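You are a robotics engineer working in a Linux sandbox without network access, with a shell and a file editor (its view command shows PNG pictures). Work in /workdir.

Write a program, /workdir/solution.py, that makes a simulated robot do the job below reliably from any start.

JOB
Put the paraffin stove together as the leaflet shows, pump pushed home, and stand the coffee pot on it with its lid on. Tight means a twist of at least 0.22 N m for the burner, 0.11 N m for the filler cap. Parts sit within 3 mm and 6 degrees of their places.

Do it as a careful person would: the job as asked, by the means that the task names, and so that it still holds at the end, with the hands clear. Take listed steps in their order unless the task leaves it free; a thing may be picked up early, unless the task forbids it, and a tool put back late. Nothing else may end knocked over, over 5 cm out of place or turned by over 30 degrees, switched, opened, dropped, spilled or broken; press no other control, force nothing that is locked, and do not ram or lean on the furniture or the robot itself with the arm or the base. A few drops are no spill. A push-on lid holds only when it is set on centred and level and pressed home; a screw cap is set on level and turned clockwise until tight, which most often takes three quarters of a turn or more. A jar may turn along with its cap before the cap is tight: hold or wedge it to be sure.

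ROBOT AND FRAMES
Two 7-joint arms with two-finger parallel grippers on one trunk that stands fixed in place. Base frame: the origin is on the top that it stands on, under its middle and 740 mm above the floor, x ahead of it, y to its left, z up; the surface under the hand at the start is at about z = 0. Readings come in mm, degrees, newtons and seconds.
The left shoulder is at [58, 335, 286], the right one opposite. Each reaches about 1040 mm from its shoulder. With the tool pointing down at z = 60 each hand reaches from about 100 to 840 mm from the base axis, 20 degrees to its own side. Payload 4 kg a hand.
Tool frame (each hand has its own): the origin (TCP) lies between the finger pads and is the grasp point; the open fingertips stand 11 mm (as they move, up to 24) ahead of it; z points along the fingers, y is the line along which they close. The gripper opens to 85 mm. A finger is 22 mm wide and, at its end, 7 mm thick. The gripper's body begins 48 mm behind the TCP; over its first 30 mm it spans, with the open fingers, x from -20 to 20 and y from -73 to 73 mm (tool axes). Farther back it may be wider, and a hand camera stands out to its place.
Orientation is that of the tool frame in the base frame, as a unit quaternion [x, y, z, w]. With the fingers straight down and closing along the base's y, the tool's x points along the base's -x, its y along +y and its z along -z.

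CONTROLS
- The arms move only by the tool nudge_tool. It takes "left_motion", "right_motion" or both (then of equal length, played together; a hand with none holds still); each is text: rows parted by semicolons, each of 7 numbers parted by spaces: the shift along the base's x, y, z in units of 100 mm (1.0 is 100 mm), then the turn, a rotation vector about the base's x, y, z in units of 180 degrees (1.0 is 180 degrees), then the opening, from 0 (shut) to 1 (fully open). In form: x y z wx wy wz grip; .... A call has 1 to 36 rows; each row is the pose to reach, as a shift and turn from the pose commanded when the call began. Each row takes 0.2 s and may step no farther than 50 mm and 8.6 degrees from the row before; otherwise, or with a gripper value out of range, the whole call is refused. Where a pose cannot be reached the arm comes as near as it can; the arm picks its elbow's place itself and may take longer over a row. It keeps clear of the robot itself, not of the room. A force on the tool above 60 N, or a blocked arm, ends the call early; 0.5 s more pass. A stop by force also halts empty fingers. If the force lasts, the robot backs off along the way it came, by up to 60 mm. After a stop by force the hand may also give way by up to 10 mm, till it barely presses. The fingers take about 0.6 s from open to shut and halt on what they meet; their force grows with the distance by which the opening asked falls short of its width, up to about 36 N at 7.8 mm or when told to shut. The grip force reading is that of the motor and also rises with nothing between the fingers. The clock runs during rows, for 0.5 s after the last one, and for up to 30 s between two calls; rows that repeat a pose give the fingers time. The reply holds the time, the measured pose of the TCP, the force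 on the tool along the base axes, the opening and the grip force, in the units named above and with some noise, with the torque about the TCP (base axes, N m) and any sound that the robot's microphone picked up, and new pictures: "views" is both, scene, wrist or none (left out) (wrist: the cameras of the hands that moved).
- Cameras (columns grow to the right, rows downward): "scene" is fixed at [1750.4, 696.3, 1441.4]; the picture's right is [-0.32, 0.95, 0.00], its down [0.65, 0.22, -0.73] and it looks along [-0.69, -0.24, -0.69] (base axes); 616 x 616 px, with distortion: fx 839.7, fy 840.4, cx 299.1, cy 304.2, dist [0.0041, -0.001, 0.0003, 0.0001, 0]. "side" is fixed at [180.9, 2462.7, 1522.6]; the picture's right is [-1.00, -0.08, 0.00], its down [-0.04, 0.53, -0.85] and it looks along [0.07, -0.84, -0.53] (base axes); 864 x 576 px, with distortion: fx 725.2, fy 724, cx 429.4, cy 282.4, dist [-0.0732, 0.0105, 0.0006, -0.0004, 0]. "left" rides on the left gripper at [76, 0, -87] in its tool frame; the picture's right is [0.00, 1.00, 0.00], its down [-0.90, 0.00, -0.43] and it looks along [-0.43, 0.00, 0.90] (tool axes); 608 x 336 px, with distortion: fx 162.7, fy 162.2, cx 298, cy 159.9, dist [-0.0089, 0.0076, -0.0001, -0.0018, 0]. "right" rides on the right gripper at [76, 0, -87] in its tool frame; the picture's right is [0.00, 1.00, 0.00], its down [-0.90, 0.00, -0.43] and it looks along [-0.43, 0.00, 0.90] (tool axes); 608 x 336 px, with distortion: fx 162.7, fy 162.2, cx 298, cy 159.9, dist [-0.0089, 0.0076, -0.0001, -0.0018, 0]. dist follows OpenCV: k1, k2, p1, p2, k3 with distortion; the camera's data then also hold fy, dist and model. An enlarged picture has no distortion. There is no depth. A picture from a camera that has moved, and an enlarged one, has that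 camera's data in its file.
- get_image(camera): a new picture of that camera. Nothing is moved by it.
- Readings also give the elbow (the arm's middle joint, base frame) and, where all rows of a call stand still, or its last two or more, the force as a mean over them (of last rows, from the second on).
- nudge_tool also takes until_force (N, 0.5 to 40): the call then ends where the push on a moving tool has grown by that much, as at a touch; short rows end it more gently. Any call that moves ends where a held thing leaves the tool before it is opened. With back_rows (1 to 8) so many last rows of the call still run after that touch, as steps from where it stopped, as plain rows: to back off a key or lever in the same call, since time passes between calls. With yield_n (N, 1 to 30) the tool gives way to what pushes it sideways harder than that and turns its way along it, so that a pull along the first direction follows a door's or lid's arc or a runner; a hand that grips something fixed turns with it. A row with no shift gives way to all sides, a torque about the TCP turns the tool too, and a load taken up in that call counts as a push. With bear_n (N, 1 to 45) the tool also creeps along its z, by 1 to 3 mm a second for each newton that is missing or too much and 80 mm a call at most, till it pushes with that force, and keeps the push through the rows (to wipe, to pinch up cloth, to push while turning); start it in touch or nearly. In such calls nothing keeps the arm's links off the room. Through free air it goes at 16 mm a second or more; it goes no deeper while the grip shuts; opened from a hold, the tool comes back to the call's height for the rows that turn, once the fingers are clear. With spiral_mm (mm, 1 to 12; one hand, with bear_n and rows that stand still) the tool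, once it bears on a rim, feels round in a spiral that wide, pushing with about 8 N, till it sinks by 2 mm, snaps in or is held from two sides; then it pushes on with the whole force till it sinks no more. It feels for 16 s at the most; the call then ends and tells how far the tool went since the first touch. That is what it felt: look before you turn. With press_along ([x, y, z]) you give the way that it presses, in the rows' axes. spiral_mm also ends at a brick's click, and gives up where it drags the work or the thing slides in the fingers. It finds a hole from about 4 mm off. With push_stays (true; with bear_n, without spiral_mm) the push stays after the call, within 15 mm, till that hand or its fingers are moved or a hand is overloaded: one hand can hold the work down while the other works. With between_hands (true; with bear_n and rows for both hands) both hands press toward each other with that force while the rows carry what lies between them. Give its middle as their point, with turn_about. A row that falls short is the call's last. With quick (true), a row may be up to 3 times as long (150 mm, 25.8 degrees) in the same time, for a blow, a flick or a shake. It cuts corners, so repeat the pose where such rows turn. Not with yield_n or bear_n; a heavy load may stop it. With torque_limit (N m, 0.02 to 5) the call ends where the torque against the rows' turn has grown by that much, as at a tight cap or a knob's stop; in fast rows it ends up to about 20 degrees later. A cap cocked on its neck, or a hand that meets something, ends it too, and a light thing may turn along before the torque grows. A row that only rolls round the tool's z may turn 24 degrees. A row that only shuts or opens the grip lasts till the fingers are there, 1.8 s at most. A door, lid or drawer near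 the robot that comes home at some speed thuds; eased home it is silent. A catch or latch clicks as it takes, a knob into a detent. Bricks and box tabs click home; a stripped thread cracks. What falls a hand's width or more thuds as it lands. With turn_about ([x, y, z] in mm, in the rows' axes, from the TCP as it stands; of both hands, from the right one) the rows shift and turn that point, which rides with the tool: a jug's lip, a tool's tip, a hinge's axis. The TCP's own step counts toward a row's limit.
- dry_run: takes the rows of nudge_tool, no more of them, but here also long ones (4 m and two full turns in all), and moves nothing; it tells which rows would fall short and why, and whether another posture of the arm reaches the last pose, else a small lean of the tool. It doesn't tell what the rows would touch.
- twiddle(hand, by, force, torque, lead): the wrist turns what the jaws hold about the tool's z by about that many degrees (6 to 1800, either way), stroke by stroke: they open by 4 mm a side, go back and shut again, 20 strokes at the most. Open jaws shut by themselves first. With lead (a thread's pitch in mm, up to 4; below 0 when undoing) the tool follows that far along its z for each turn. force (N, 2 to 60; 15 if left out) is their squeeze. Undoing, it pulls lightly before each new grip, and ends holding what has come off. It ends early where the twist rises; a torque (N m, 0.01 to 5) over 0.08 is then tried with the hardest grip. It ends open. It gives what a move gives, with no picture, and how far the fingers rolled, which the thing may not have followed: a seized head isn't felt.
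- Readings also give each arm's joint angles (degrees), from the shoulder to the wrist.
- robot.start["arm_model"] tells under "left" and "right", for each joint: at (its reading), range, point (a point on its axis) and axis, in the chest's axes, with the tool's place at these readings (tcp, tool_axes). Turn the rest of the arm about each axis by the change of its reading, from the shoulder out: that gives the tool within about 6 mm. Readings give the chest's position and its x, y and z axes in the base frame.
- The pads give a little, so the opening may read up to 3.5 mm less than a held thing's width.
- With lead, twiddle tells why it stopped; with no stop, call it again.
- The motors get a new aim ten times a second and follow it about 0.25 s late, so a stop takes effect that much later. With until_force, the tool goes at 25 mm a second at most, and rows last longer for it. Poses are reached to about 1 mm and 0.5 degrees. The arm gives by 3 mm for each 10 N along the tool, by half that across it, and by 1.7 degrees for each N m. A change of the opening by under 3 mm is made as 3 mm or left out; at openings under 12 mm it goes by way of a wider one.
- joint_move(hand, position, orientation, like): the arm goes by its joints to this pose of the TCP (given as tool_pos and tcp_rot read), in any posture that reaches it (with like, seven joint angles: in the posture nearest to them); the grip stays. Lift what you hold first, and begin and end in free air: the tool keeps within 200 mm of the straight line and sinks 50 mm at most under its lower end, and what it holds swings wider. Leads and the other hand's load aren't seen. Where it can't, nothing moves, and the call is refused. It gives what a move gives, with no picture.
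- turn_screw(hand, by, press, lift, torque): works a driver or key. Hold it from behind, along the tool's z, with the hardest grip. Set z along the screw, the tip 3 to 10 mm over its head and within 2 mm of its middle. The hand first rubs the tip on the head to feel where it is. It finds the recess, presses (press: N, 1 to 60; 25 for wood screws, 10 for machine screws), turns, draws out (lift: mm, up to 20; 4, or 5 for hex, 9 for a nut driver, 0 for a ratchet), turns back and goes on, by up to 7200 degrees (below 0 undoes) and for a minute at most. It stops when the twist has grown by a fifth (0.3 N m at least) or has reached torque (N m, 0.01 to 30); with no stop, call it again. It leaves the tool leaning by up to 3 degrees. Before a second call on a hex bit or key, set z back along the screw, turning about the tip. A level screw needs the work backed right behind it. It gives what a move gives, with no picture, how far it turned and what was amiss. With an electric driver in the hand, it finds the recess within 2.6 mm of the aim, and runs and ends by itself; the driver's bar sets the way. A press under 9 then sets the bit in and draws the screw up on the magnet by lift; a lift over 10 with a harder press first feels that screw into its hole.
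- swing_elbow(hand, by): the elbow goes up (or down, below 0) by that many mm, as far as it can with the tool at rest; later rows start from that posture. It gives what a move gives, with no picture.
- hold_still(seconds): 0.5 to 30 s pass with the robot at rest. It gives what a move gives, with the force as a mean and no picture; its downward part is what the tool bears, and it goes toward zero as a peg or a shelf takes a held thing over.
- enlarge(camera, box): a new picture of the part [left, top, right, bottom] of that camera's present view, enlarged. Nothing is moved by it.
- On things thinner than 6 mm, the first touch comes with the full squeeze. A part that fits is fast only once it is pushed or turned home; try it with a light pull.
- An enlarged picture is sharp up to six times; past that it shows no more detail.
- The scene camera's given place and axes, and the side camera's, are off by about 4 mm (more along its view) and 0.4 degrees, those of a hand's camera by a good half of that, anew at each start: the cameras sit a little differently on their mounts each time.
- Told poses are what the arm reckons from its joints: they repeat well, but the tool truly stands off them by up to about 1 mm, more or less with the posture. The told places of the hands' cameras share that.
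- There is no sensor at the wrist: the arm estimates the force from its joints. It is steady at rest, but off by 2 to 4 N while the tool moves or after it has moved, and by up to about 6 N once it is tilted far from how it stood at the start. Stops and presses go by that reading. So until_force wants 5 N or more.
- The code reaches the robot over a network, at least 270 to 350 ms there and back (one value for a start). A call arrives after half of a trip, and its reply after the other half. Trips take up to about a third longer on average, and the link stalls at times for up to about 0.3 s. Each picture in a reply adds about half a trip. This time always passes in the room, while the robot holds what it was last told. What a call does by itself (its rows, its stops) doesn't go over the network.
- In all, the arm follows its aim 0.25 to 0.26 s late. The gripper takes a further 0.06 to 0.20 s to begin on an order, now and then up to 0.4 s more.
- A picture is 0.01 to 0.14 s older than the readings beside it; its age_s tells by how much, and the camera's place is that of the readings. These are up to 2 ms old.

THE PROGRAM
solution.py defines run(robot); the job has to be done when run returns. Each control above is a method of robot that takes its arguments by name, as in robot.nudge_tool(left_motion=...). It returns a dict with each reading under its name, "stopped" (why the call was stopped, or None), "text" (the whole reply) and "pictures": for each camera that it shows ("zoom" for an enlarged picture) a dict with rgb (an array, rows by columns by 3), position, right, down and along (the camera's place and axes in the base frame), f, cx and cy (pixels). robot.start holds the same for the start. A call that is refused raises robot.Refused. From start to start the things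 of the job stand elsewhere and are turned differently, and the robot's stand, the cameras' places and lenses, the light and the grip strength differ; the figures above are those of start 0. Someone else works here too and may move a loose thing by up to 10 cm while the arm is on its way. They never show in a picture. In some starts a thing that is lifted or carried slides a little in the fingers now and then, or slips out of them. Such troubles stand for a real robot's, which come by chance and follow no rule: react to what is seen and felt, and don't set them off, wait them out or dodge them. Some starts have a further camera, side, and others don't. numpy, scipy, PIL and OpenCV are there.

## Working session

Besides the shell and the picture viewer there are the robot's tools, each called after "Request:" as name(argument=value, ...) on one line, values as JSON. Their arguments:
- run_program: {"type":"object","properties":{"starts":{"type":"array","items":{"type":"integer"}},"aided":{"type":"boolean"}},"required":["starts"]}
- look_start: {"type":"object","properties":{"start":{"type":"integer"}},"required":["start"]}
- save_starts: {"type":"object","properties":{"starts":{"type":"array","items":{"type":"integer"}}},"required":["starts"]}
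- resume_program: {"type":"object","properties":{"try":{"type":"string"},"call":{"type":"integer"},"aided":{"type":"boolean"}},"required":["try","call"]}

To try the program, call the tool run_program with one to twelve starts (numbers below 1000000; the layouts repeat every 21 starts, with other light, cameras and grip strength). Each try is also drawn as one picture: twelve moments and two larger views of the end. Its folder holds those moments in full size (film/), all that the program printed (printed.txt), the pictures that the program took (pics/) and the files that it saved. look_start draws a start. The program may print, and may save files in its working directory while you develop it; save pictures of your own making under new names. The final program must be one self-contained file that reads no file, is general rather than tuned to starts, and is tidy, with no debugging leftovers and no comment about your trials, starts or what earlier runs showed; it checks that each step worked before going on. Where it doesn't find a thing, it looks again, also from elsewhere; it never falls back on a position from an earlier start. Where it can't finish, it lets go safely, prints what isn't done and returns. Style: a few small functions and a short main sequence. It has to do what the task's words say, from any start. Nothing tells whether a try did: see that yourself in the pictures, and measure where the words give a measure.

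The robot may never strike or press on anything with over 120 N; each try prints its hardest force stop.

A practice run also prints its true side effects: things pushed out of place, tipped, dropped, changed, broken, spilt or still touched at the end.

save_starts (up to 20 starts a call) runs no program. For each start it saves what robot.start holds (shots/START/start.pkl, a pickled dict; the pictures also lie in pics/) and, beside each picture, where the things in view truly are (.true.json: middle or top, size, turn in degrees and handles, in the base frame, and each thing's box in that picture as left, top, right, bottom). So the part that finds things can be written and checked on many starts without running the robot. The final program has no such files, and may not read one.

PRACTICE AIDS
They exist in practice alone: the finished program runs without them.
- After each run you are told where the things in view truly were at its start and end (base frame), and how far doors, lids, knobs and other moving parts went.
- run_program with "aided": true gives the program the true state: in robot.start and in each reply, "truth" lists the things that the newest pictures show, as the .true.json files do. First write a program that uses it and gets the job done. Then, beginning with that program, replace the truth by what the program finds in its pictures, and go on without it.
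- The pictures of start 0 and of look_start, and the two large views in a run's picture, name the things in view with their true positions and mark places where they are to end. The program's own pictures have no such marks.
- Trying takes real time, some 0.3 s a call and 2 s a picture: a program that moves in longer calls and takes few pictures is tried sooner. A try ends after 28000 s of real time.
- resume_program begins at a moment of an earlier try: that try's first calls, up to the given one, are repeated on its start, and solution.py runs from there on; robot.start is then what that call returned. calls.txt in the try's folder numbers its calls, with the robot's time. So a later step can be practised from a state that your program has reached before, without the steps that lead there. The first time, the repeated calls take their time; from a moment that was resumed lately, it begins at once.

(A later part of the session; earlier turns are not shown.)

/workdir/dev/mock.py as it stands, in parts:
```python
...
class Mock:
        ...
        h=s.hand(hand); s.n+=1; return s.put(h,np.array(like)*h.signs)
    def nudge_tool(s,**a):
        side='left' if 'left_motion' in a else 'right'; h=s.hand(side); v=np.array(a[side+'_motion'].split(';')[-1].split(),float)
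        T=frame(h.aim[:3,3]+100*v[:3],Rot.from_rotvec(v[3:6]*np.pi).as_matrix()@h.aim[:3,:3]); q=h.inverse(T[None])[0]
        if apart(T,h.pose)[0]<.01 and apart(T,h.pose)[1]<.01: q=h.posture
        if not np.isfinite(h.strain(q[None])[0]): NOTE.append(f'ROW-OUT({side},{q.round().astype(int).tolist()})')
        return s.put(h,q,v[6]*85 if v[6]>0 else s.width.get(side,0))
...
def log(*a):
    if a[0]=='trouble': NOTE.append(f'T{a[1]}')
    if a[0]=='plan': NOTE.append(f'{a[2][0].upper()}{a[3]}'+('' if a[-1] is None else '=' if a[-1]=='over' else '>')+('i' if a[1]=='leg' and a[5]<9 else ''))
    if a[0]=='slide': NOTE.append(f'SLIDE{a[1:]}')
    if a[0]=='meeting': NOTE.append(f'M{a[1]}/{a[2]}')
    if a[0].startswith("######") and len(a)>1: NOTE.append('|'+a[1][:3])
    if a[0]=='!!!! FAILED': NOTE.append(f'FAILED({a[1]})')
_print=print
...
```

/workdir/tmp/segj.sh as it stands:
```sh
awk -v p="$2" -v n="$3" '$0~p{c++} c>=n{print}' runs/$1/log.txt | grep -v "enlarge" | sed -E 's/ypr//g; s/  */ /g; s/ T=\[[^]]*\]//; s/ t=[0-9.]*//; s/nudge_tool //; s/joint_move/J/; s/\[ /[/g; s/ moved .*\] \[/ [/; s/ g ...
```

Request:
run_program(starts=[169,171,173,174,175,177,178,179,180], aided=true)

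```text
start 169: the program ran to its end; ended at 1634 s after 707 calls; force stops 0; side effects: stove peg was pushed out of place; picture: runs/032_start169/film.png
truly, at the start (base frame, mm): stove tank middle [235.0, 149.0, 52.0], turned 179.0 degrees; pump plunger middle [219.0, -72.0, 20.0], turned -16.0 degrees; spirit cup middle [355.0, -134.0, 7.0], turned 160.0 degrees; small burner cap middle [292.0, -38.0, 10.0], turned 137.0 degrees; large burner cap middle [481.0, 29.0, 14.0], turned 154.0 degrees; stove leg middle [466.0, 297.0, 99.0], turned -167.0 degrees; stove leg middle [455.0, 346.0, 99.0], turned -167.0 degrees; stove leg middle [443.0, 394.0, 99.0], turned -167.0 degrees; pot ring middle [202.0, 508.0, 5.0], turned 1.0 degrees; copper coffee pot middle [329.0, -312.0, 46.0], turned 16.0 degrees; coffee pot lid middle [419.0, 137.0, 21.0], turned -71.0 degrees; filler cap middle [420.0, 543.0, 9.0], turned -49.0 degrees; burner middle [340.0, 566.0, 20.0], turned 90.0 degrees; leg stand middle [449.0, 344.0, 23.0], turned -77.0 degrees; pump rest middle [220.0, -71.0, 11.0], turned -107.0 degrees; stove leaflet middle [665.0, -41.0, 133.0], turned -89.0 degrees
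truly, at the end (base frame, mm): stove tank middle [234.0, 150.0, 52.0], turned 179.0 degrees; pump plunger middle [219.0, -72.0, 20.0], turned -17.0 degrees; spirit cup middle [355.0, -134.0, 7.0], turned 160.0 degrees; small burner cap middle [292.0, -38.0, 10.0], turned 137.0 degrees; large burner cap middle [481.0, 29.0, 14.0], turned 154.0 degrees; stove leg middle [200.0, 206.0, 102.0], turned 119.0 degrees; stove leg middle [295.0, 149.0, 102.0], turned -1.0 degrees; stove leg middle [197.0, 95.0, 102.0], turned -121.0 degrees; pot ring middle [230.0, 150.0, 181.0], turned -165.0 degrees; copper coffee pot middle [230.0, 151.0, 232.0], turned 179.0 degrees; coffee pot lid middle [230.0, 150.0, 287.0], turned -26.0 degrees; filler cap middle [420.0, 543.0, 9.0], turned -49.0 degrees; burner middle [340.0, 566.0, 20.0], turned 90.0 degrees
Trying again: the leg has slid in the fingers.
Trying again: the leg has slid in the fingers.
Trying again: the pot is off centre.
Trying again: the ring is off centre.
Trying again: the pot was let fall.
Trying again: the pot was let fall.

start 171: the program ran to its end; ended at 1690 s after 732 calls; force stops 0; side effects: none; picture: runs/032_start171/film.png
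truly, at the start (base frame, mm): stove tank middle [405.0, 116.0, 52.0], turned 56.0 degrees; pump plunger middle [570.0, 292.0, 20.0], turned 136.0 degrees; spirit cup middle [604.0, 91.0, 7.0], turned 93.0 degrees; small burner cap middle [417.0, 340.0, 10.0], turned -95.0 degrees; large burner cap middle [296.0, 333.0, 14.0], turned 124.0 degrees; stove leg middle [114.0, 182.0, 99.0], turned -38.0 degrees; stove leg middle [83.0, 143.0, 99.0], turned -38.0 degrees; stove leg middle [52.0, 104.0, 99.0], turned -38.0 degrees; pot ring middle [135.0, -186.0, 5.0], turned -132.0 degrees; copper coffee pot middle [695.0, 488.0, 46.0], turned 7.0 degrees; coffee pot lid middle [448.0, 433.0, 21.0], turned 30.0 degrees; filler cap middle [6.0, 201.0, 9.0], turned -111.0 degrees; burner middle [153.0, -5.0, 20.0], turned -76.0 degrees; stove leaflet middle [270.0, 541.0, 133.0], turned 50.0 degrees; pump rest middle [569.0, 292.0, 11.0], turned 46.0 degrees; burner peg middle [290.0, 0.0, 12.0], turned 45.0 degrees
truly, at the end (base frame, mm): stove tank middle [406.0, 116.0, 52.0], turned 56.0 degrees; pump plunger middle [570.0, 292.0, 20.0], turned 136.0 degrees; spirit cup middle [604.0, 91.0, 7.0], turned 93.0 degrees; small burner cap middle [417.0, 340.0, 10.0], turned -95.0 degrees; large burner cap middle [296.0, 333.0, 14.0], turned 124.0 degrees; stove leg middle [471.0, 114.0, 102.0], turned -4.0 degrees; stove leg middle [371.0, 64.0, 102.0], turned -124.0 degrees; stove leg middle [379.0, 176.0, 102.0], turned 116.0 degrees; pot ring middle [407.0, 118.0, 181.0], turned 13.0 degrees; copper coffee pot middle [407.0, 118.0, 232.0], turned 56.0 degrees; coffee pot lid middle [407.0, 116.0, 287.0], turned 130.0 degrees; filler cap middle [6.0, 201.0, 9.0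], turned -111.0 degrees; burner middle [153.0, -5.0, 20.0], turned -76.0 degrees
Trying again: the ring is off centre.
Trying again: the ring is off centre.
Trying again: the pot was let fall.
Trying again: the pot was let fall.

start 173: the program ran to its end; ended at 1586 s after 673 calls; force stops 0; side effects: none; picture: runs/032_start173/film.png
truly, at the start (base frame, mm): stove tank middle [373.0, 171.0, 52.0], turned -142.0 degrees; pump plunger middle [206.0, 34.0, 20.0], turned -63.0 degrees; spirit cup middle [426.0, 11.0, 7.0], turned 35.0 degrees; small burner cap middle [80.0, 159.0, 10.0], turned 108.0 degrees; large burner cap middle [185.0, 134.0, 14.0], turned -105.0 degrees; stove leg middle [566.0, 199.0, 99.0], turned 130.0 degrees; stove leg middle [604.0, 231.0, 99.0], turned 130.0 degrees; stove leg middle [643.0, 263.0, 99.0], turned 130.0 degrees; pot ring middle [681.0, 469.0, 5.0], turned -111.0 degrees; copper coffee pot middle [86.0, -143.0, 46.0], turned 139.0 degrees; coffee pot lid middle [238.0, -95.0, 21.0], turned 48.0 degrees; filler cap middle [546.0, 60.0, 9.0], turned 98.0 degrees; burner middle [753.0, 361.0, 20.0], turned -121.0 degrees; pump rest middle [208.0, 34.0, 11.0], turned -154.0 degrees; stove leaflet middle [443.0, -227.0, 133.0], turned -140.0 degrees; burner peg middle [417.0, 354.0, 12.0], turned -135.0 degrees
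truly, at the end (base frame, mm): stove tank middle [373.0, 171.0, 52.0], turned -142.0 degrees; pump plunger middle [206.0, 34.0, 20.0], turned -63.0 degrees; spirit cup middle [426.0, 11.0, 7.0], turned 35.0 degrees; small burner cap middle [80.0, 159.0, 10.0], turned 108.0 degrees; large burner cap middle [185.0, 134.0, 14.0], turned -105.0 degrees; stove leg middle [311.0, 194.0, 102.0], turned 158.0 degrees; stove leg middle [422.0, 209.0, 102.0], turned 38.0 degrees; stove leg middle [380.0, 106.0, 102.0], turned -82.0 degrees; pot ring middle [372.0, 169.0, 181.0], turned -75.0 degrees; copper coffee pot middle [371.0, 170.0, 232.0], turned -143.0 degrees; coffee pot lid middle [371.0, 169.0, 287.0], turned 177.0 degrees; filler cap middle [546.0, 60.0, 9.0], turned 98.0 degrees; burner middle [753.0, 361.0, 20.0], turned -121.0 degrees
Trying again: the ring is off centre.
Trying again: the pot was let fall.
Trying again: the pot was let fall.

start 174: the program ran to its end; ended at 1641 s after 690 calls; force stops 0; side effects: none; picture: runs/032_start174/film.png
truly, at the start (base frame, mm): stove tank middle [432.0, 141.0, 52.0], turned 143.0 degrees; pump plunger middle [97.0, 87.0, 20.0], turned -73.0 degrees; spirit cup middle [280.0, 80.0, 7.0], turned -147.0 degrees; small burner cap middle [157.0, 29.0, 10.0], turned 173.0 degrees; large burner cap middle [166.0, 240.0, 14.0], turned 50.0 degrees; stove leg middle [624.0, 224.0, 99.0], turned 164.0 degrees; stove leg middle [637.0, 273.0, 99.0], turned 164.0 degrees; stove leg middle [651.0, 321.0, 99.0], turned 164.0 degrees; pot ring middle [538.0, 510.0, 5.0], turned 86.0 degrees; copper coffee pot middle [145.0, -145.0, 46.0], turned -61.0 degrees; coffee pot lid middle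 [282.0, -68.0, 21.0], turned -131.0 degrees; filler cap middle [231.0, 342.0, 9.0], turned 48.0 degrees; burner middle [291.0, 312.0, 20.0], turned 174.0 degrees; stove leaflet middle [498.0, -194.0, 133.0], turned -137.0 degrees; burner peg middle [417.0, 354.0, 12.0], turned -135.0 degrees; pump rest middle [98.0, 86.0, 11.0], turned -164.0 degrees
truly, at the end (base frame, mm): stove tank middle [431.0, 141.0, 52.0], turned 143.0 degrees; pump plunger middle [97.0, 87.0, 20.0], turned -74.0 degrees; spirit cup middle [280.0, 80.0, 7.0], turned -147.0 degrees; small burner cap middle [157.0, 29.0, 10.0], turned 173.0 degrees; large burner cap middle [114.0, 264.0, 14.0], turned 62.0 degrees; stove leg middle [437.0, 207.0, 102.0], turned 83.0 degrees; stove leg middle [481.0, 104.0, 102.0], turned -37.0 degrees; stove leg middle [370.0, 117.0, 102.0], turned -157.0 degrees; pot ring middle [429.0, 143.0, 181.0], turned 158.0 degrees; copper coffee pot middle [429.0, 143.0, 232.0], turned 144.0 degrees; coffee pot lid middle [431.0, 143.0, 287.0], turned 164.0 degrees; filler cap middle [231.0, 342.0, 9.0], turned 48.0 degrees; burner middle [201.0, 380.0, 20.0], turned -141.0 degrees
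Trying again: the ring is off centre.
Trying again: the pot was let fall.
Trying again: the pot was let fall.

start 175: the program ran to its end; ended at 1715 s after 732 calls; force stops 0; side effects: none; picture: runs/032_start175/film.png
truly, at the start (base frame, mm): stove tank middle [377.0, 35.0, 52.0], turned -1.0 degrees; pump plunger middle [176.0, -182.0, 20.0], turned 31.0 degrees; spirit cup middle [202.0, -58.0, 7.0], turned 49.0 degrees; small burner cap middle [375.0, -110.0, 10.0], turned -164.0 degrees; large burner cap middle [159.0, 117.0, 14.0], turned 35.0 degrees; stove leg middle [485.0, 250.0, 99.0], turned -149.0 degrees; stove leg middle [459.0, 293.0, 99.0], turned -149.0 degrees; stove leg middle [433.0, 336.0, 99.0], turned -149.0 degrees; pot ring middle [344.0, 561.0, 5.0], turned -151.0 degrees; copper coffee pot middle [451.0, -338.0, 46.0], turned 104.0 degrees; coffee pot lid middle [488.0, -142.0, 21.0], turned 65.0 degrees; filler cap middle [219.0, 168.0, 9.0], turned 162.0 degrees; burner middle [201.0, 418.0, 20.0], turned 121.0 degrees; stove leaflet middle [684.0, -111.0, 133.0], turned -90.0 degrees; burner peg middle [245.0, 245.0, 12.0], turned -90.0 degrees; leg stand middle [454.0, 290.0, 23.0], turned -59.0 degrees
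truly, at the end (base frame, mm): stove tank middle [376.0, 35.0, 52.0], turned -1.0 degrees; pump plunger middle [176.0, -182.0, 20.0], turned 30.0 degrees; spirit cup middle [202.0, -58.0, 7.0], turned 49.0 degrees; small burner cap middle [375.0, -110.0, 10.0], turned -164.0 degrees; large burner cap middle [159.0, 117.0, 14.0], turned 35.0 degrees; stove leg middle [410.0, -21.0, 102.0], turned -61.0 degrees; stove leg middle [315.0, 37.0, 102.0], turned 179.0 degrees; stove leg middle [412.0, 91.0, 102.0], turned 59.0 degrees; pot ring middle [379.0, 38.0, 181.0], turned 70.0 degrees; copper coffee pot middle [378.0, 36.0, 232.0], turned -1.0 degrees; coffee pot lid middle [378.0, 36.0, 287.0], turned -101.0 degrees; filler cap middle [219.0, 168.0, 9.0], turned 162.0 degrees; burner middle [201.0, 418.0, 20.0], turned 123.0 degrees
Trying again: the ring is off centre.
Trying again: the pot was let fall.
Trying again: the pot was let fall.

start 177: the program ran to its end; ended at 1636 s after 695 calls; force stops 0; side effects: none; picture: runs/032_start177/film.png
truly, at the start (base frame, mm): stove tank middle [447.0, -33.0, 52.0], turned -16.0 degrees; pump plunger middle [717.0, -103.0, 20.0], turned 90.0 degrees; spirit cup middle [817.0, -153.0, 7.0], turned -34.0 degrees; small burner cap middle [613.0, -239.0, 10.0], turned 127.0 degrees; large burner cap middle [611.0, -113.0, 14.0], turned 152.0 degrees; stove leg middle [416.0, 171.0, 99.0], turned -91.0 degrees; stove leg middle [366.0, 172.0, 99.0], turned -91.0 degrees; stove leg middle [316.0, 173.0, 99.0], turned -91.0 degrees; pot ring middle [60.0, -152.0, 5.0], turned -88.0 degrees; copper coffee pot middle [872.0, 91.0, 46.0], turned 171.0 degrees; coffee pot lid middle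 [658.0, 106.0, 21.0], turned 14.0 degrees; filler cap middle [225.0, 8.0, 9.0], turned -127.0 degrees; burner middle [554.0, -180.0, 20.0], turned 93.0 degrees; leg stand middle [366.0, 166.0, 23.0], turned -1.0 degrees; burner peg middle [305.0, -105.0, 12.0], turned 0.0 degrees
truly, at the end (base frame, mm): stove tank middle [447.0, -33.0, 52.0], turned -16.0 degrees; pump plunger middle [717.0, -103.0, 20.0], turned 89.0 degrees; spirit cup middle [817.0, -153.0, 7.0], turned -34.0 degrees; small burner cap middle [613.0, -239.0, 10.0], turned 127.0 degrees; large burner cap middle [611.0, -113.0, 14.0], turned 152.0 degrees; stove leg middle [465.0, -96.0, 102.0], turned -76.0 degrees; stove leg middle [388.0, -15.0, 102.0], turned 164.0 degrees; stove leg middle [496.0, 11.0, 102.0], turned 44.0 degrees; pot ring middle [449.0, -32.0, 181.0], turned 0.0 degrees; copper coffee pot middle [450.0, -34.0, 232.0], turned -16.0 degrees; coffee pot lid middle [451.0, -34.0, 287.0], turned -167.0 degrees; filler cap middle [225.0, 8.0, 9.0], turned -127.0 degrees; burner middle [554.0, -180.0, 20.0], turned 93.0 degrees
Trying again: the ring is off centre.
Trying again: the pot was let fall.
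Trying again: the pot was let fall.

start 178: the program ran to its end; ended at 1859 s after 764 calls; force stops 0; side effects: none; picture: runs/032_start178/film.png
truly, at the start (base frame, mm): stove tank middle [409.0, 107.0, 52.0], turned -85.0 degrees; pump plunger middle [184.0, -180.0, 20.0], turned 16.0 degrees; spirit cup middle [253.0, 17.0, 7.0], turned -162.0 degrees; small burner cap middle [141.0, -5.0, 10.0], turned -123.0 degrees; large burner cap middle [200.0, -58.0, 14.0], turned -108.0 degrees; stove leg middle [478.0, 295.0, 99.0], turned -157.0 degrees; stove leg middle [459.0, 341.0, 99.0], turned -157.0 degrees; stove leg middle [439.0, 387.0, 99.0], turned -157.0 degrees; pot ring middle [231.0, 432.0, 5.0], turned -37.0 degrees; copper coffee pot middle [311.0, -361.0, 46.0], turned 90.0 degrees; coffee pot lid middle [377.0, -109.0, 21.0], turned -33.0 degrees; filler cap middle [281.0, 119.0, 9.0], turned -172.0 degrees; burner middle [232.0, 437.0, 21.0], turned 45.0 degrees; leg stand middle [453.0, 339.0, 23.0], turned -67.0 degrees; stove leaflet middle [666.0, -79.0, 133.0], turned -91.0 degrees; pump rest middle [185.0, -179.0, 11.0], turned -75.0 degrees
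truly, at the end (base frame, mm): stove tank middle [409.0, 107.0, 52.0], turned -85.0 degrees; pump plunger middle [180.0, -176.0, 22.0], turned 52.0 degrees; spirit cup middle [253.0, 17.0, 7.0], turned -162.0 degrees; small burner cap middle [141.0, -5.0, 10.0], turned -123.0 degrees; large burner cap middle [200.0, -58.0, 14.0], turned -108.0 degrees; stove leg middle [357.0, 67.0, 102.0], turned -145.0 degrees; stove leg middle [403.0, 168.0, 102.0], turned 95.0 degrees; stove leg middle [468.0, 77.0, 102.0], turned -25.0 degrees; pot ring middle [409.0, 103.0, 181.0], turned -44.0 degrees; copper coffee pot middle [410.0, 104.0, 232.0], turned -85.0 degrees; coffee pot lid middle [410.0, 105.0, 287.0], turned 47.0 degrees; filler cap middle [281.0, 119.0, 9.0], turned -172.0 degrees; burner middle [229.0, 432.0, 20.0], turned 128.0 degrees
Trying again: the ring is off centre.
Trying again: the pot was let fall.
Trying again: the pot was let fall.
Trying again: the pot is off centre.

start 179: the program ran to its end; ended at 1596 s after 671 calls; force stops 0; side effects: none; picture: runs/032_start179/film.png
truly, at the start (base frame, mm): stove tank middle [316.0, 2.0, 52.0], turned -110.0 degrees; pump plunger middle [276.0, -291.0, 20.0], turned -17.0 degrees; spirit cup middle [468.0, -157.0, 7.0], turned -98.0 degrees; small burner cap middle [468.0, -84.0, 10.0], turned -76.0 degrees; large burner cap middle [183.0, -205.0, 14.0], turned -45.0 degrees; stove leg middle [533.0, 116.0, 99.0], turned -157.0 degrees; stove leg middle [513.0, 162.0, 99.0], turned -157.0 degrees; stove leg middle [493.0, 208.0, 99.0], turned -157.0 degrees; pot ring middle [463.0, 440.0, 5.0], turned 139.0 degrees; copper coffee pot middle [311.0, -486.0, 46.0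], turned -152.0 degrees; coffee pot lid middle [477.0, -260.0, 21.0], turned 94.0 degrees; filler cap middle [154.0, 103.0, 9.0], turned 3.0 degrees; burner middle [296.0, 300.0, 20.0], turned -178.0 degrees; stove leaflet middle [683.0, -245.0, 133.0], turned -93.0 degrees; leg stand middle [508.0, 160.0, 23.0], turned -67.0 degrees; burner peg middle [245.0, 145.0, 12.0], turned -90.0 degrees
truly, at the end (base frame, mm): stove tank middle [317.0, 2.0, 52.0], turned -110.0 degrees; pump plunger middle [276.0, -291.0, 20.0], turned -18.0 degrees; spirit cup middle [461.0, -131.0, 7.0], turned -71.0 degrees; small burner cap middle [468.0, -84.0, 10.0], turned -76.0 degrees; large burner cap middle [183.0, -205.0, 14.0], turned -45.0 degrees; stove leg middle [252.0, -12.0, 102.0], turned -170.0 degrees; stove leg middle [337.0, 61.0, 102.0], turned 70.0 degrees; stove leg middle [357.0, -49.0, 102.0], turned -50.0 degrees; pot ring middle [317.0, 0.0, 181.0], turned -17.0 degrees; copper coffee pot middle [315.0, -1.0, 232.0], turned -110.0 degrees; coffee pot lid middle [315.0, 0.0, 287.0], turned 133.0 degrees; filler cap middle [154.0, 103.0, 9.0], turned 3.0 degrees; burner middle [296.0, 300.0, 20.0], turned -178.0 degrees
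Trying again: the ring is off centre.
Trying again: the pot was let fall.
Trying again: the pot was let fall.

start 180: the program ran to its end; ended at 1993 s after 986 calls; force stops 0; side effects: none; picture: runs/032_start180/film.png
truly, at the start (base frame, mm): stove tank middle [464.0, -3.0, 52.0], turned -98.0 degrees; pump plunger middle [684.0, -231.0, 20.0], turned 85.0 degrees; spirit cup middle [640.0, -121.0, 7.0], turned 157.0 degrees; small burner cap middle [445.0, -201.0, 10.0], turned -49.0 degrees; large burner cap middle [548.0, 147.0, 14.0], turned 110.0 degrees; stove leg middle [252.0, 76.0, 99.0], turned -70.0 degrees; stove leg middle [205.0, 59.0, 99.0], turned -70.0 degrees; stove leg middle [158.0, 41.0, 99.0], turned -70.0 degrees; pot ring middle [169.0, -161.0, 5.0], turned -82.0 degrees; copper coffee pot middle [960.0, -34.0, 46.0], turned 94.0 degrees; coffee pot lid middle [668.0, 59.0, 21.0], turned 121.0 degrees; filler cap middle [402.0, 270.0, 9.0], turned -135.0 degrees; burner middle [148.0, -175.0, 23.0], turned -77.0 degrees; burner peg middle [305.0, -105.0, 12.0], turned 0.0 degrees; leg stand middle [207.0, 53.0, 23.0], turned 20.0 degrees; stove leaflet middle [710.0, 325.0, 133.0], turned -2.0 degrees
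truly, at the end (base frame, mm): stove tank middle [464.0, -3.0, 52.0], turned -96.0 degrees; pump plunger middle [685.0, -231.0, 20.0], turned 85.0 degrees; spirit cup middle [640.0, -121.0, 7.0], turned 157.0 degrees; small burner cap middle [445.0, -201.0, 10.0], turned -49.0 degrees; large burner cap middle [548.0, 162.0, 14.0], turned 111.0 degrees; stove leg middle [406.0, -32.0, 102.0], turned -156.0 degrees; stove leg middle [470.0, 58.0, 102.0], turned 84.0 degrees; stove leg middle [515.0, -45.0, 102.0], turned -36.0 degrees; pot ring middle [579.0, 70.0, 38.0], turned 161.0 degrees; copper coffee pot middle [571.0, -277.0, 54.0], turned 63.0 degrees; coffee pot lid middle [380.0, 161.0, 21.0], turned -58.0 degrees; filler cap middle [402.0, 270.0, 9.0], turned -135.0 degrees; burner middle [184.0, -153.0, 29.0], turned 25.0 degrees
Trying again: the pot is not where it was.
Trying again: the pot is not where it was.
Trying again: the pot is off centre.
Trying again: the ring is off centre.
Trying again: the pot was let fall.
Trying again: the ring is off centre.
give up not found: ring
```

```bash
cd /workdir; for s in 169 171 173 174 175 177 178 179 180; do echo "=== $s"; awk '/###### ring/{f=1} f' runs/032_start$s/log.txt | awk '/^>>>> DROP/{d=1} /^#0 T copper/{last=$0} /^###### pot/{if(d){print last; d=0}} /^== |FAILED|^plan pot|^>>>>/{print}' | sed -E 's/ \[[^]]*\] ypr \[[^]]*\] world/ w/; s/ base.*//; s/!!!! FAILED/!!/; s/copper coffee //' | cut -c1-90 | grep -v "limit 3.0" ; done
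```

```text
=== 169
plan pot left 0.7 grasp 12 first 0.3 None
== ring off 2.1 (limit 2.3) z -0.4 mm 0.2 deg w [ 0.5  2.  -0.4]
== pot off 1.6 (limit 2.3) z 0.2 mm 0.3 deg w [ 1.5 -0.5  0.2]
!! the pot is off centre
== ring off 2.0 (limit 1.4) z -0.2 mm 0.3 deg w [ 0.5  2.  -0.2]
!! the ring is off centre
plan pot left 0.3 grasp 3 first 0.3 None
== ring off 1.0 (limit 1.7) z -0.3 mm 0.1 deg w [-1.  -0.1 -0.3]
plan pot left 0.7 grasp 13 first 0.3 None
>>>> DROP pot from [323. 423. 153.]
!! the pot was let fall
== ring off 0.7 (limit 1.7) z 0.1 mm 0.2 deg w [-0.7  0.1  0.1]
#0 T pot 214 364 46 0 -154
plan pot right 0.7 grasp 12 first 0.4 None
>>>> DROP pot from [ 244. -237.  153.]
!! the pot was let fall
== ring off 0.9 (limit 1.7) z -0.1 mm 0.1 deg w [-0.9 -0.  -0.1]
#0 T pot 313 -295 46 0 25
plan pot left 0.7 grasp 12 first 0.3 None
== ring off 1.1 (limit 2.6) z -1.0 mm 0.7 deg w [-0.5  0.9 -1. ]
== pot off 1.3 (limit 2.0) z 0.6 mm 0.2 deg w [-0.5  1.2  0.6]
== ring off 0.9 (limit 2.6) z -0.1 mm 0.8 deg w [-0.5  0.7 -0.1]
== pot off 0.6 (limit 2.6) z 1.0 mm 1.3 deg w [-0.5  0.4  1. ]
== lid off 0.4 (limit 2.5) z -0.8 mm 0.4 deg w [-0.1 -0.4 -0.8]
=== 171
plan pot left 0.7 grasp 0 first 0.3 None
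== ring off 4.0 (limit 2.3) z 0.7 mm 1.1 deg w [-1.1 -3.9  0.7]
!! the ring is off centre
plan pot left 0.3 grasp 9 first 0.3 None
== ring off 2.0 (limit 1.7) z -0.4 mm 0.5 deg w [-0.3  2.  -0.4]
!! the ring is off centre
== ring off 0.4 (limit 2.0) z 0.0 mm 0.0 deg w [-0.1 -0.4  0. ]
plan pot left 0.7 grasp 9 first 0.3 None
>>>> DROP pot from [ 305. -141.  152.]
!! the pot was let fall
== ring off 0.3 (limit 2.0) z 0.3 mm 0.0 deg w [-0.2 -0.3  0.3]
#0 T pot 296 -211 46 0 103
plan pot left 0.7 grasp 9 first 0.3 None
>>>> DROP pot from [ 304. -197.  152.]
!! the pot was let fall
== ring off 0.2 (limit 2.0) z 0.1 mm 0.0 deg w [ 0.1 -0.2  0.1]
#0 T pot 208 -254 46 0 -154
plan pot left 0.7 grasp 1 first 0.3 None
== ring off 0.1 (limit 2.9) z -0.1 mm 0.4 deg w [-0.1 -0.  -0.1]
== pot off 0.2 (limit 1.7) z 0.9 mm 0.1 deg w [0.2 0.  0.9]
== ring off 0.4 (limit 2.9) z -0.1 mm 0.3 deg w [-0.3 -0.1 -0.1]
== pot off 0.4 (limit 2.3) z 0.5 mm 1.2 deg w [ 0.4 -0.1  0.5]
== lid off 1.6 (limit 2.5) z -0.1 mm 0.0 deg w [-0.6 -1.5 -0.1]
=== 173
plan pot left 0.8 grasp 14 first 0.4 None
== ring off 2.5 (limit 2.3) z -0.1 mm 0.1 deg w [ 2.5  0.  -0.1]
!! the ring is off centre
plan pot left 0.3 grasp 1 first 0.3 None
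== ring off 0.5 (limit 1.7) z 0.1 mm 0.2 deg w [ 0.3 -0.4  0.1]
plan pot left 0.7 grasp 1 first 0.3 None
>>>> DROP pot from [303. 343. 152.]
!! the pot was let fall
== ring off 1.2 (limit 1.7) z 0.1 mm 0.3 deg w [ 0.5 -1.1  0.1]
#0 T pot 240 293 46 0 87
plan pot right 1.9 grasp 11 first 1.1 None
>>>> DROP pot from [239. 335. 153.]
!! the pot was let fall
== ring off 1.0 (limit 1.7) z 0.6 mm 0.2 deg w [ 0.7 -0.8  0.6]
#0 T pot 299 391 46 0 171
plan pot left 1.2 grasp 1 first 0.9 None
== ring off 1.7 (limit 2.6) z -0.7 mm 0.6 deg w [ 1.  -1.3 -0.7]
== pot off 0.8 (limit 1.7) z 0.7 mm 0.7 deg w [-0.3 -0.8  0.7]
== ring off 1.2 (limit 2.6) z -0.0 mm 0.6 deg w [ 1.1 -0.4 -0. ]
== pot off 0.5 (limit 2.3) z 0.9 mm 0.9 deg w [-0.5  0.   0.9]
== lid off 1.0 (limit 2.5) z -0.5 mm 0.4 deg w [-0.3 -1.  -0.5]
=== 174
plan pot left 0.7 grasp 7 first 0.3 None
== ring off 3.3 (limit 2.3) z -1.2 mm 0.9 deg w [ 2.6 -2.1 -1.2]
!! the ring is off centre
plan pot left 0.3 grasp 1 first 0.3 None
== ring off 0.4 (limit 1.7) z 0.1 mm 0.4 deg w [-0.4  0.1  0.1]
plan pot left 0.7 grasp 12 first 0.3 None
>>>> DROP pot from [260. 205. 153.]
!! the pot was let fall
== ring off 0.3 (limit 1.7) z 0.0 mm 0.3 deg w [-0.2  0.   0. ]
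#0 T pot 208 181 46 0 148
plan pot right 0.7 grasp 9 first 0.3 None
>>>> DROP pot from [256. 197. 153.]
!! the pot was let fall
== ring off 0.2 (limit 1.7) z 0.0 mm 0.3 deg w [-0.2  0.1  0. ]
#0 T pot 246 252 46 0 130
plan pot right 0.7 grasp 9 first 0.4 None
== ring off 0.5 (limit 2.6) z 0.0 mm 0.3 deg w [-0.5 -0.1  0. ]
== pot off 0.2 (limit 1.7) z 0.8 mm 0.3 deg w [0.1 0.1 0.8]
== ring off 0.3 (limit 2.6) z 0.3 mm 0.3 deg w [-0.3  0.1  0.3]
== pot off 0.5 (limit 2.3) z 1.6 mm 0.9 deg w [0.3 0.4 1.6]
== lid off 0.8 (limit 2.5) z -0.7 mm 0.1 deg w [ 0.8 -0.2 -0.7]
=== 175
plan pot right 0.7 grasp 0 first 0.3 None
== ring off 3.5 (limit 2.3) z 0.0 mm 0.4 deg w [ 1.8 -3.   0. ]
!! the ring is off centre
plan pot left 0.3 grasp 14 first 0.3 None
== ring off 1.6 (limit 1.7) z 0.2 mm 0.0 deg w [0.9 1.4 0.2]
plan pot left 0.7 grasp 0 first 0.3 None
>>>> DROP pot from [278. 343. 153.]
!! the pot was let fall
== ring off 1.5 (limit 1.7) z 0.1 mm 0.2 deg w [0.5 1.4 0.1]
#0 T pot 198 303 46 0 7
plan pot right 0.9 grasp 2 first 0.5 None
>>>> DROP pot from [ 336. -216.  152.]
!! the pot was let fall
== ring off 1.6 (limit 1.7) z 0.3 mm 0.1 deg w [0.9 1.4 0.3]
#0 T pot 362 -302 46 0 153
plan pot right 0.7 grasp 0 first 0.3 None
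== ring off 2.1 (limit 2.6) z 0.7 mm 0.2 deg w [1.2 1.7 0.7]
== pot off 0.1 (limit 1.7) z 1.5 mm 0.4 deg w [-0.1  0.1  1.5]
== ring off 2.0 (limit 2.6) z 0.5 mm 0.1 deg w [1.1 1.7 0.5]
== pot off 0.1 (limit 2.3) z 1.2 mm 0.3 deg w [-0.  -0.1  1.2]
== lid off 0.7 (limit 2.5) z -0.5 mm 0.3 deg w [-0.5 -0.5 -0.5]
=== 177
plan pot right 8.2 grasp 22 first 6.2 None
== ring off 2.9 (limit 2.3) z 0.3 mm 0.2 deg w [-1.9  2.1  0.3]
!! the ring is off centre
plan pot left 0.3 grasp 11 first 0.3 None
== ring off 0.9 (limit 1.7) z 0.2 mm 0.0 deg w [-0.4  0.9  0.2]
plan pot left 0.7 grasp 11 first 0.3 None
>>>> DROP pot from [243. 296. 152.]
!! the pot was let fall
== ring off 0.9 (limit 1.7) z 0.4 mm 0.1 deg w [-0.5  0.7  0.4]
#0 T pot 196 394 46 0 49
plan pot left 22.8 grasp 89 first 9.8 [160. 160.   0.] ypr [45.  0.  0.]
plan pot right 0.7 grasp 2 first 0.3 None
>>>> DROP pot from [ 244. -258.  152.]
!! the pot was let fall
== ring off 1.0 (limit 1.7) z 0.2 mm 0.1 deg w [-0.3  0.9  0.2]
#0 T pot 180 -229 46 0 61
plan pot left 0.8 grasp 11 first 0.4 None
== ring off 1.2 (limit 2.6) z 0.4 mm 0.1 deg w [-0.8  1.   0.4]
== pot off 1.1 (limit 1.7) z 0.9 mm 0.6 deg w [-0.3 -1.   0.9]
== ring off 1.2 (limit 2.6) z 0.3 mm 0.0 deg w [-0.6  1.1  0.3]
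== pot off 0.2 (limit 2.3) z 1.0 mm 1.5 deg w [ 0.1 -0.2  1. ]
== lid off 0.6 (limit 2.5) z -0.6 mm 0.5 deg w [ 0.5  0.2 -0.6]
=== 178
plan pot right 0.9 grasp 3 first 0.6 None
== ring off 3.0 (limit 2.3) z 0.2 mm 0.2 deg w [-2.2 -2.   0.2]
!! the ring is off centre
plan pot left 0.3 grasp 2 first 0.3 None
== ring off 1.0 (limit 1.7) z -0.4 mm 0.2 deg w [-0.2 -1.  -0.4]
plan pot right 0.7 grasp 6 first 0.4 None
>>>> DROP pot from [ 324. -197.  152.]
!! the pot was let fall
== ring off 1.0 (limit 1.7) z -0.2 mm 0.2 deg w [-0.1 -1.  -0.2]
#0 T pot 249 -274 46 0 -63
plan pot left 0.7 grasp 13 first 0.3 None
>>>> DROP pot from [ 279. -135.  152.]
!! the pot was let fall
== ring off 1.0 (limit 1.7) z -0.1 mm 0.3 deg w [-0.  -1.  -0.1]
#0 T pot 304 -238 46 0 112
plan pot left 0.7 grasp 12 first 0.3 None
== ring off 0.9 (limit 2.6) z -0.2 mm 0.3 deg w [ 0.1 -0.9 -0.2]
== pot off 2.1 (limit 1.7) z 0.8 mm 0.2 deg w [ 2.1 -0.   0.8]
!! the pot is off centre
== ring off 0.9 (limit 1.7) z -0.2 mm 0.3 deg w [ 0.  -0.9 -0.2]
plan pot left 0.7 grasp 0 first 0.3 None
== ring off 1.1 (limit 2.6) z 0.1 mm 0.4 deg w [-0.4 -1.   0.1]
== pot off 0.3 (limit 2.0) z 0.5 mm 0.3 deg w [0.3 0.1 0.5]
== ring off 1.0 (limit 2.6) z -0.0 mm 0.2 deg w [-0.1 -1.  -0. ]
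== pot off 0.8 (limit 2.6) z 0.5 mm 1.3 deg w [0.8 0.  0.5]
== lid off 0.6 (limit 2.5) z -0.3 mm 0.4 deg w [ 0.2  0.5 -0.3]
=== 179
plan pot right 0.7 grasp 14 first 0.3 None
== ring off 2.6 (limit 2.3) z 0.6 mm 0.3 deg w [-1.5 -2.1  0.6]
!! the ring is off centre
plan pot right 0.3 grasp 10 first 0.3 None
== ring off 0.7 (limit 1.7) z 0.7 mm 0.2 deg w [0.3 0.6 0.7]
plan pot right 0.7 grasp 3 first 0.3 None
>>>> DROP pot from [ 500. -264.  153.]
!! the pot was let fall
== ring off 0.7 (limit 1.7) z 0.6 mm 0.1 deg w [0.4 0.5 0.6]
#0 T pot 496 -193 54 9 -1
plan pot right 0.6 grasp 15 first 0.2 None
>>>> DROP pot from [ 382. -225.  153.]
!! the pot was let fall
== ring off 1.2 (limit 1.7) z 0.6 mm 0.2 deg w [1.2 0.2 0.6]
#0 T pot 316 -178 46 0 -142
plan pot left 0.7 grasp 15 first 0.3 None
== ring off 1.8 (limit 2.6) z -0.1 mm 0.2 deg w [ 1.6  0.7 -0.1]
== pot off 0.6 (limit 1.7) z 1.5 mm 0.5 deg w [-0.6  0.   1.5]
== ring off 1.1 (limit 2.6) z 1.0 mm 0.1 deg w [1.  0.4 1. ]
== pot off 0.8 (limit 2.3) z 1.3 mm 1.0 deg w [-0.8  0.   1.3]
== lid off 0.7 (limit 2.5) z -0.3 mm 0.5 deg w [ 0.3  0.6 -0.3]
=== 180
!! the pot is not where it was
plan pot right 1.4 grasp 8 first 1.0 None
!! the pot is not where it was
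plan pot right 1.1 grasp 8 first 0.7 None
== ring off 2.2 (limit 2.3) z -0.7 mm 0.6 deg w [-1.  -1.9 -0.7]
== pot off 3.3 (limit 2.3) z 0.1 mm 1.6 deg w [-0.3 -3.3  0.1]
!! the pot is off centre
== ring off 2.1 (limit 1.4) z -0.7 mm 0.6 deg w [-1.  -1.9 -0.7]
!! the ring is off centre
plan pot left 0.3 grasp 2 first 0.3 None
== ring off 1.0 (limit 1.7) z -0.2 mm 0.2 deg w [ 1.  -0.3 -0.2]
plan pot left 0.7 grasp 0 first 0.3 None
>>>> DROP pot from [ 339. -195.  152.]
!! the pot was let fall
== ring off 1.2 (limit 1.7) z -0.5 mm 0.0 deg w [ 0.1 -1.2 -0.5]
!! the ring is off centre
>>>> GIVE UP not found: ring
```

```bash
cd /workdir && awk '/^>>>> DROP/{f=1} f' runs/032_start180/log.txt | grep -v "enlarge" | sed -E 's/ypr//g; s/  */ /g; s/ T=\[[^]]*\]//; s/nudge_tool //; s/\[ /[/g; s/ t=[0-9.]*//; s/ g=[0-9.]*//' | cut -c1-170 | head -70
```

```text
>>>> DROP pot from [339. -195. 152.]
#690 L p=[343.2, -183.6, 206.8] F=[1.5, -4.0, -3.8] w=35.6 
#0 T copper coffee pot 336 -193 138 61 -146
#691 hold_still {'seconds': 2.5} 
#692 L p=[343.2, -183.6, 207.0] F=[1.4, -3.4, -0.6] w=4.3 
#0 T copper coffee pot 340 -195 153 61 -146
!!!! FAILED the pot was let fall
#693 L p=[343.1, -183.8, 206.9] F=[0.6, -2.0, -3.5] w=35.6 
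#0 T copper coffee pot 336 -193 138 61 -146
#694 L p=[325.3, -117.1, 218.0] F=[0.2, -2.9, -5.0] w=35.6 
#0 T copper coffee pot 318 -126 149 61 -146
#695 joint_move L p=[328.4, -118.8, 299.5] F=[1.7, -2.3, -5.8] w=35.6 q=[38, 27, -1, 143, 38, -73, 77] 
#0 T copper coffee pot 321 -127 231 61 -146
#696 joint_move L p=[603.4, 28.6, 326.3] F=[0.2, -1.6, -0.5] w=34.8 q=[26, 16, 1, 116, 28, -14, 48] 
#0 T stove tank 464 -3 52 0 -96
#0 T pump plunger 685 -231 20 90 0
#0 T large burner cap 548 162 14 0 0
#0 T stove leg 406 -32 102 1 -156
#0 T stove leg 470 58 102 1 84
#0 T stove leg 515 -45 102 1 -36
#0 T pot ring 579 70 39 25 0
#0 T copper coffee pot 571 -277 54 110 63
#0 T pump rest 684 -230 11 0 0
#697 joint_move L p=[614.6, 249.0, 456.0] F=[0.2, -2.5, -0.4] w=34.8 q=[16, 6, 4, 88, 11, 45, 26] 
#0 T pot ring 579 70 38 25 0
#698 joint_move L p=[386.7, 329.9, 594.7] F=[2.5, -0.9, -0.1] w=34.8 q=[0, -5, 0, 60, 0, 105, 0] 
#699 joint_move R p=[396.0, -432.7, 444.5] F=[-2.1, 0.3, 0.7] w=30.0 q=[-37, -1, -17, 83, -2, 89, -32] 
#700 joint_move R p=[336.5, -191.9, 295.2] F=[-2.0, 0.8, 0.7] w=30.0 q=[20, 3, -2, 106, -5, 73, -65] 
#702 joint_move R p=[338.5, -120.7, 282.9] F=[-1.4, -0.5, 0.5] w=30.0 q=[48, 21, -3, 91, 16, 89, 35] 
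#704 joint_move R p=[265.3, -195.3, 283.4] F=[-0.3, 0.2, 1.3] w=30.0 q=[62, -19, 1, 132, 26, 58, 106] 
 located pot 0.05 [348.87 -246.19 69.11] [-167.63 -35.83 64.87] moved [15.31 16.69 -1.81] [-6.63 -16.56 -1.14] [0.02 0.05 0.04 0.04]
 located pot 0.09 [294.77 -175.71 128.61] [14.68 -58.4 131.4 ] moved [-0.62 -0.53 0.09] [0.5 0.25 0.06] [0.09 0.08 0.09 0.07]
#706 L p=[387.0, 329.6, 594.4] F=[2.1, -1.2, 0.0] w=85.3 
#707 joint_move R p=[266.6, -195.2, 500.1] F=[-0.6, 0.9, -0.7] w=30.0 q=[61, -20, 0, 92, 22, 95, 124] 
#708 R p=[266.7, -195.2, 499.7] F=[-0.6, 1.0, -0.8] w=85.3 
#709 joint_move R p=[328.4, -312.6, 530.8] F=[-0.8, 0.2, -0.7] w=85.3 q=[21, -15, 1, 81, 14, 98, 83] 
#710 joint_move R p=[323.5, -466.4, 562.3] F=[-1.8, 0.4, -0.5] w=85.3 q=[-18, -10, 2, 70, 8, 102, 41] 
#711 joint_move R p=[222.6, -613.1, 594.1] F=[-1.1, -1.2, 0.0] w=85.3 q=[-56, -5, 3, 60, 0, 105, 0] 
#712 joint_move L p=[292.6, 134.5, 478.6] F=[0.4, 0.4, 1.2] w=85.3 q=[19, 1, -21, 74, 0, 105, 0] 
#718 joint_move L p=[530.8, 203.9, 558.4] F=[-1.3, -1.3, 0.7] w=85.3 q=[13, 15, -4, 45, 1, 100, -1] 
#726 joint_move L p=[385.3, 358.5, 594.4] F=[1.0, -0.5, 0.4] w=85.3 q=[0, -5, 5, 60, 0, 105, 0] 
#735 joint_move L p=[386.7, 329.7, 594.4] F=[-1.3, 0.7, 0.5] w=85.3 q=[2, -5, 2, 60, 0, 105, 0] 
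#736 joint_move R p=[374.9, -386.2, 534.4] F=[-1.1, 0.0, 1.7] w=85.3 q=[-7, -2, 3, 68, 0, 105, 0] 
#737 joint_move R p=[292.4, -135.0, 478.2] F=[-0.1, -0.6, 1.0] w=85.3 q=[18, 1, -23, 74, 0, 105, 0] 
#743 joint_move R p=[530.0, -204.5, 558.6] F=[-0.2, 0.5, 0.5] w=85.3 q=[14, 15, -2, 45, 0, 100, 0] 
#751 joint_move R p=[384.9, -359.6, 594.2] F=[-0.4, 0.4, 1.3] w=85.3 q=[-5, -5, 1, 60, 0, 105, 1] 
detect pot
 votes [1.05 0.41 0.24 0.17]
#759 joint_move R p=[569.1, -277.3, 279.4] F=[-1.1, -0.1, -0.2] w=85.3 q=[6, 32, -2, 68, 4, 84, 36] 
#761 joint_move R p=[493.8, -198.8, 251.8] F=[-1.8, -1.3, 0.2] w=85.3 q=[38, 20, -2, 104, 42, 60, 72] 
#763 joint_move R p=[521.2, -290.5, 213.2] F=[-2.1, -0.3, -1.0] w=85.3 q=[9, 34, 0, 78, 6, 80, 10] 
#764 joint_move R p=[599.8, -382.0, 251.4] F=[-0.2, 2.0, -1.0] w=85.3 q=[-21, 49, 1, 52, -29, 101, -53] 
 located pot 0.51 [537.7 -249.9 69.92] [62.91 25.08 112.15] moved [0.73 -0.99 0.9 ] [2.19 1.01 0.2 ] [0.51 0.51 0.51 0.45]
###### review
#766 joint_move R p=[486.2, -88.8, 349.9] F=[-0.7, 1.0, -1.1] w=85.3 q=[8, 24, 0, 78, -35, 84, -78] 
#767 joint_move L p=[448.2, 180.6, 446.3] F=[-1.0, 0.0, 2.0] w=85.3 q=[38, 8, -1, 78, 24, 89, 35] 
#768 joint_move L p=[369.2, -31.5, 325.3] F=[-0.1, -0.8, 0.5] w=85.3 q=[76, 20, -2, 95, 48, 74, 70] 
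 located tank 0.38 [464.41 -5.25 -1.33] [-97. 0. -0.] moved [-1.02 0.79 0.27] [0.68 -0. 0. ] [0.38 0.37 0.36 0.27]
 located ring 0.10 [464.04 -5.87 175.49] [-95.72 0.1 -0.52] moved [-0.48 -0.51 1.32] [2.21 0.1 -0.52] [0.1 0.11 0.11 0.1 ]
== ring off 1.2 (limit 1.7) z -0.5 mm 0.0 deg [1.15 0.21 -0.51] [-0.92 -0. 0. ] world [0.1 -1.2 -0.5] base [464.41 -5.25 -1.33] [-97. 0. -0.]
!!!! FAILED the ring is off centre
#773 joint_move L p=[448.8, 182.3, 446.8] F=[-1.3, -1.6, -0.3] w=85.3 q=[39, 8, 1, 78, 24, 89, 35] 
#774 joint_move L p=[386.3, 329.7, 594.9] F=[0.1, -1.6, -0.1] w=85.3 q=[0, -5, 1, 60, 0, 105, 0] 
#775 joint_move R p=[462.0, -1.4, 392.0] F=[-1.0, 0.7, -0.4] w=85.3 q=[37, 29, 1, 52, -5, 98, -96] 
#777 joint_move R p=[437.4, 15.9, 376.3] F=[-0.7, 0.5, -0.3] w=85.3 q=[48, 30, -1, 54, 10, 99, -10] 
#778 joint_move R p=[416.3, 41.3, 380.8] F=[0.6, 0.5, 0.3] w=85.3 q=[59, 32, -2, 55, 25, 100, 77] 
#780 joint_move R p=[407.3, 8.0, 386.8] F=[-0.4, 0.9, 0.6] w=85.3 q=[58, 15, -4, 81, 29, 77, 98] 
#781 joint_move R p=[365.9, -33.6, 366.0] F=[-0.6, 1.7, 1.3] w=85.3 q=[54, -2, -7, 108, 31, 52, 119] 
 evidence 1.0 -259 -300
 located ring 0.11 [463.89 -5.16 174.17] [-96.33 0. -0. ] moved [-1.16 -0.75 0. ] [1.59 0. -0. ] [0.11 0.12 0.12 0.09]
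```

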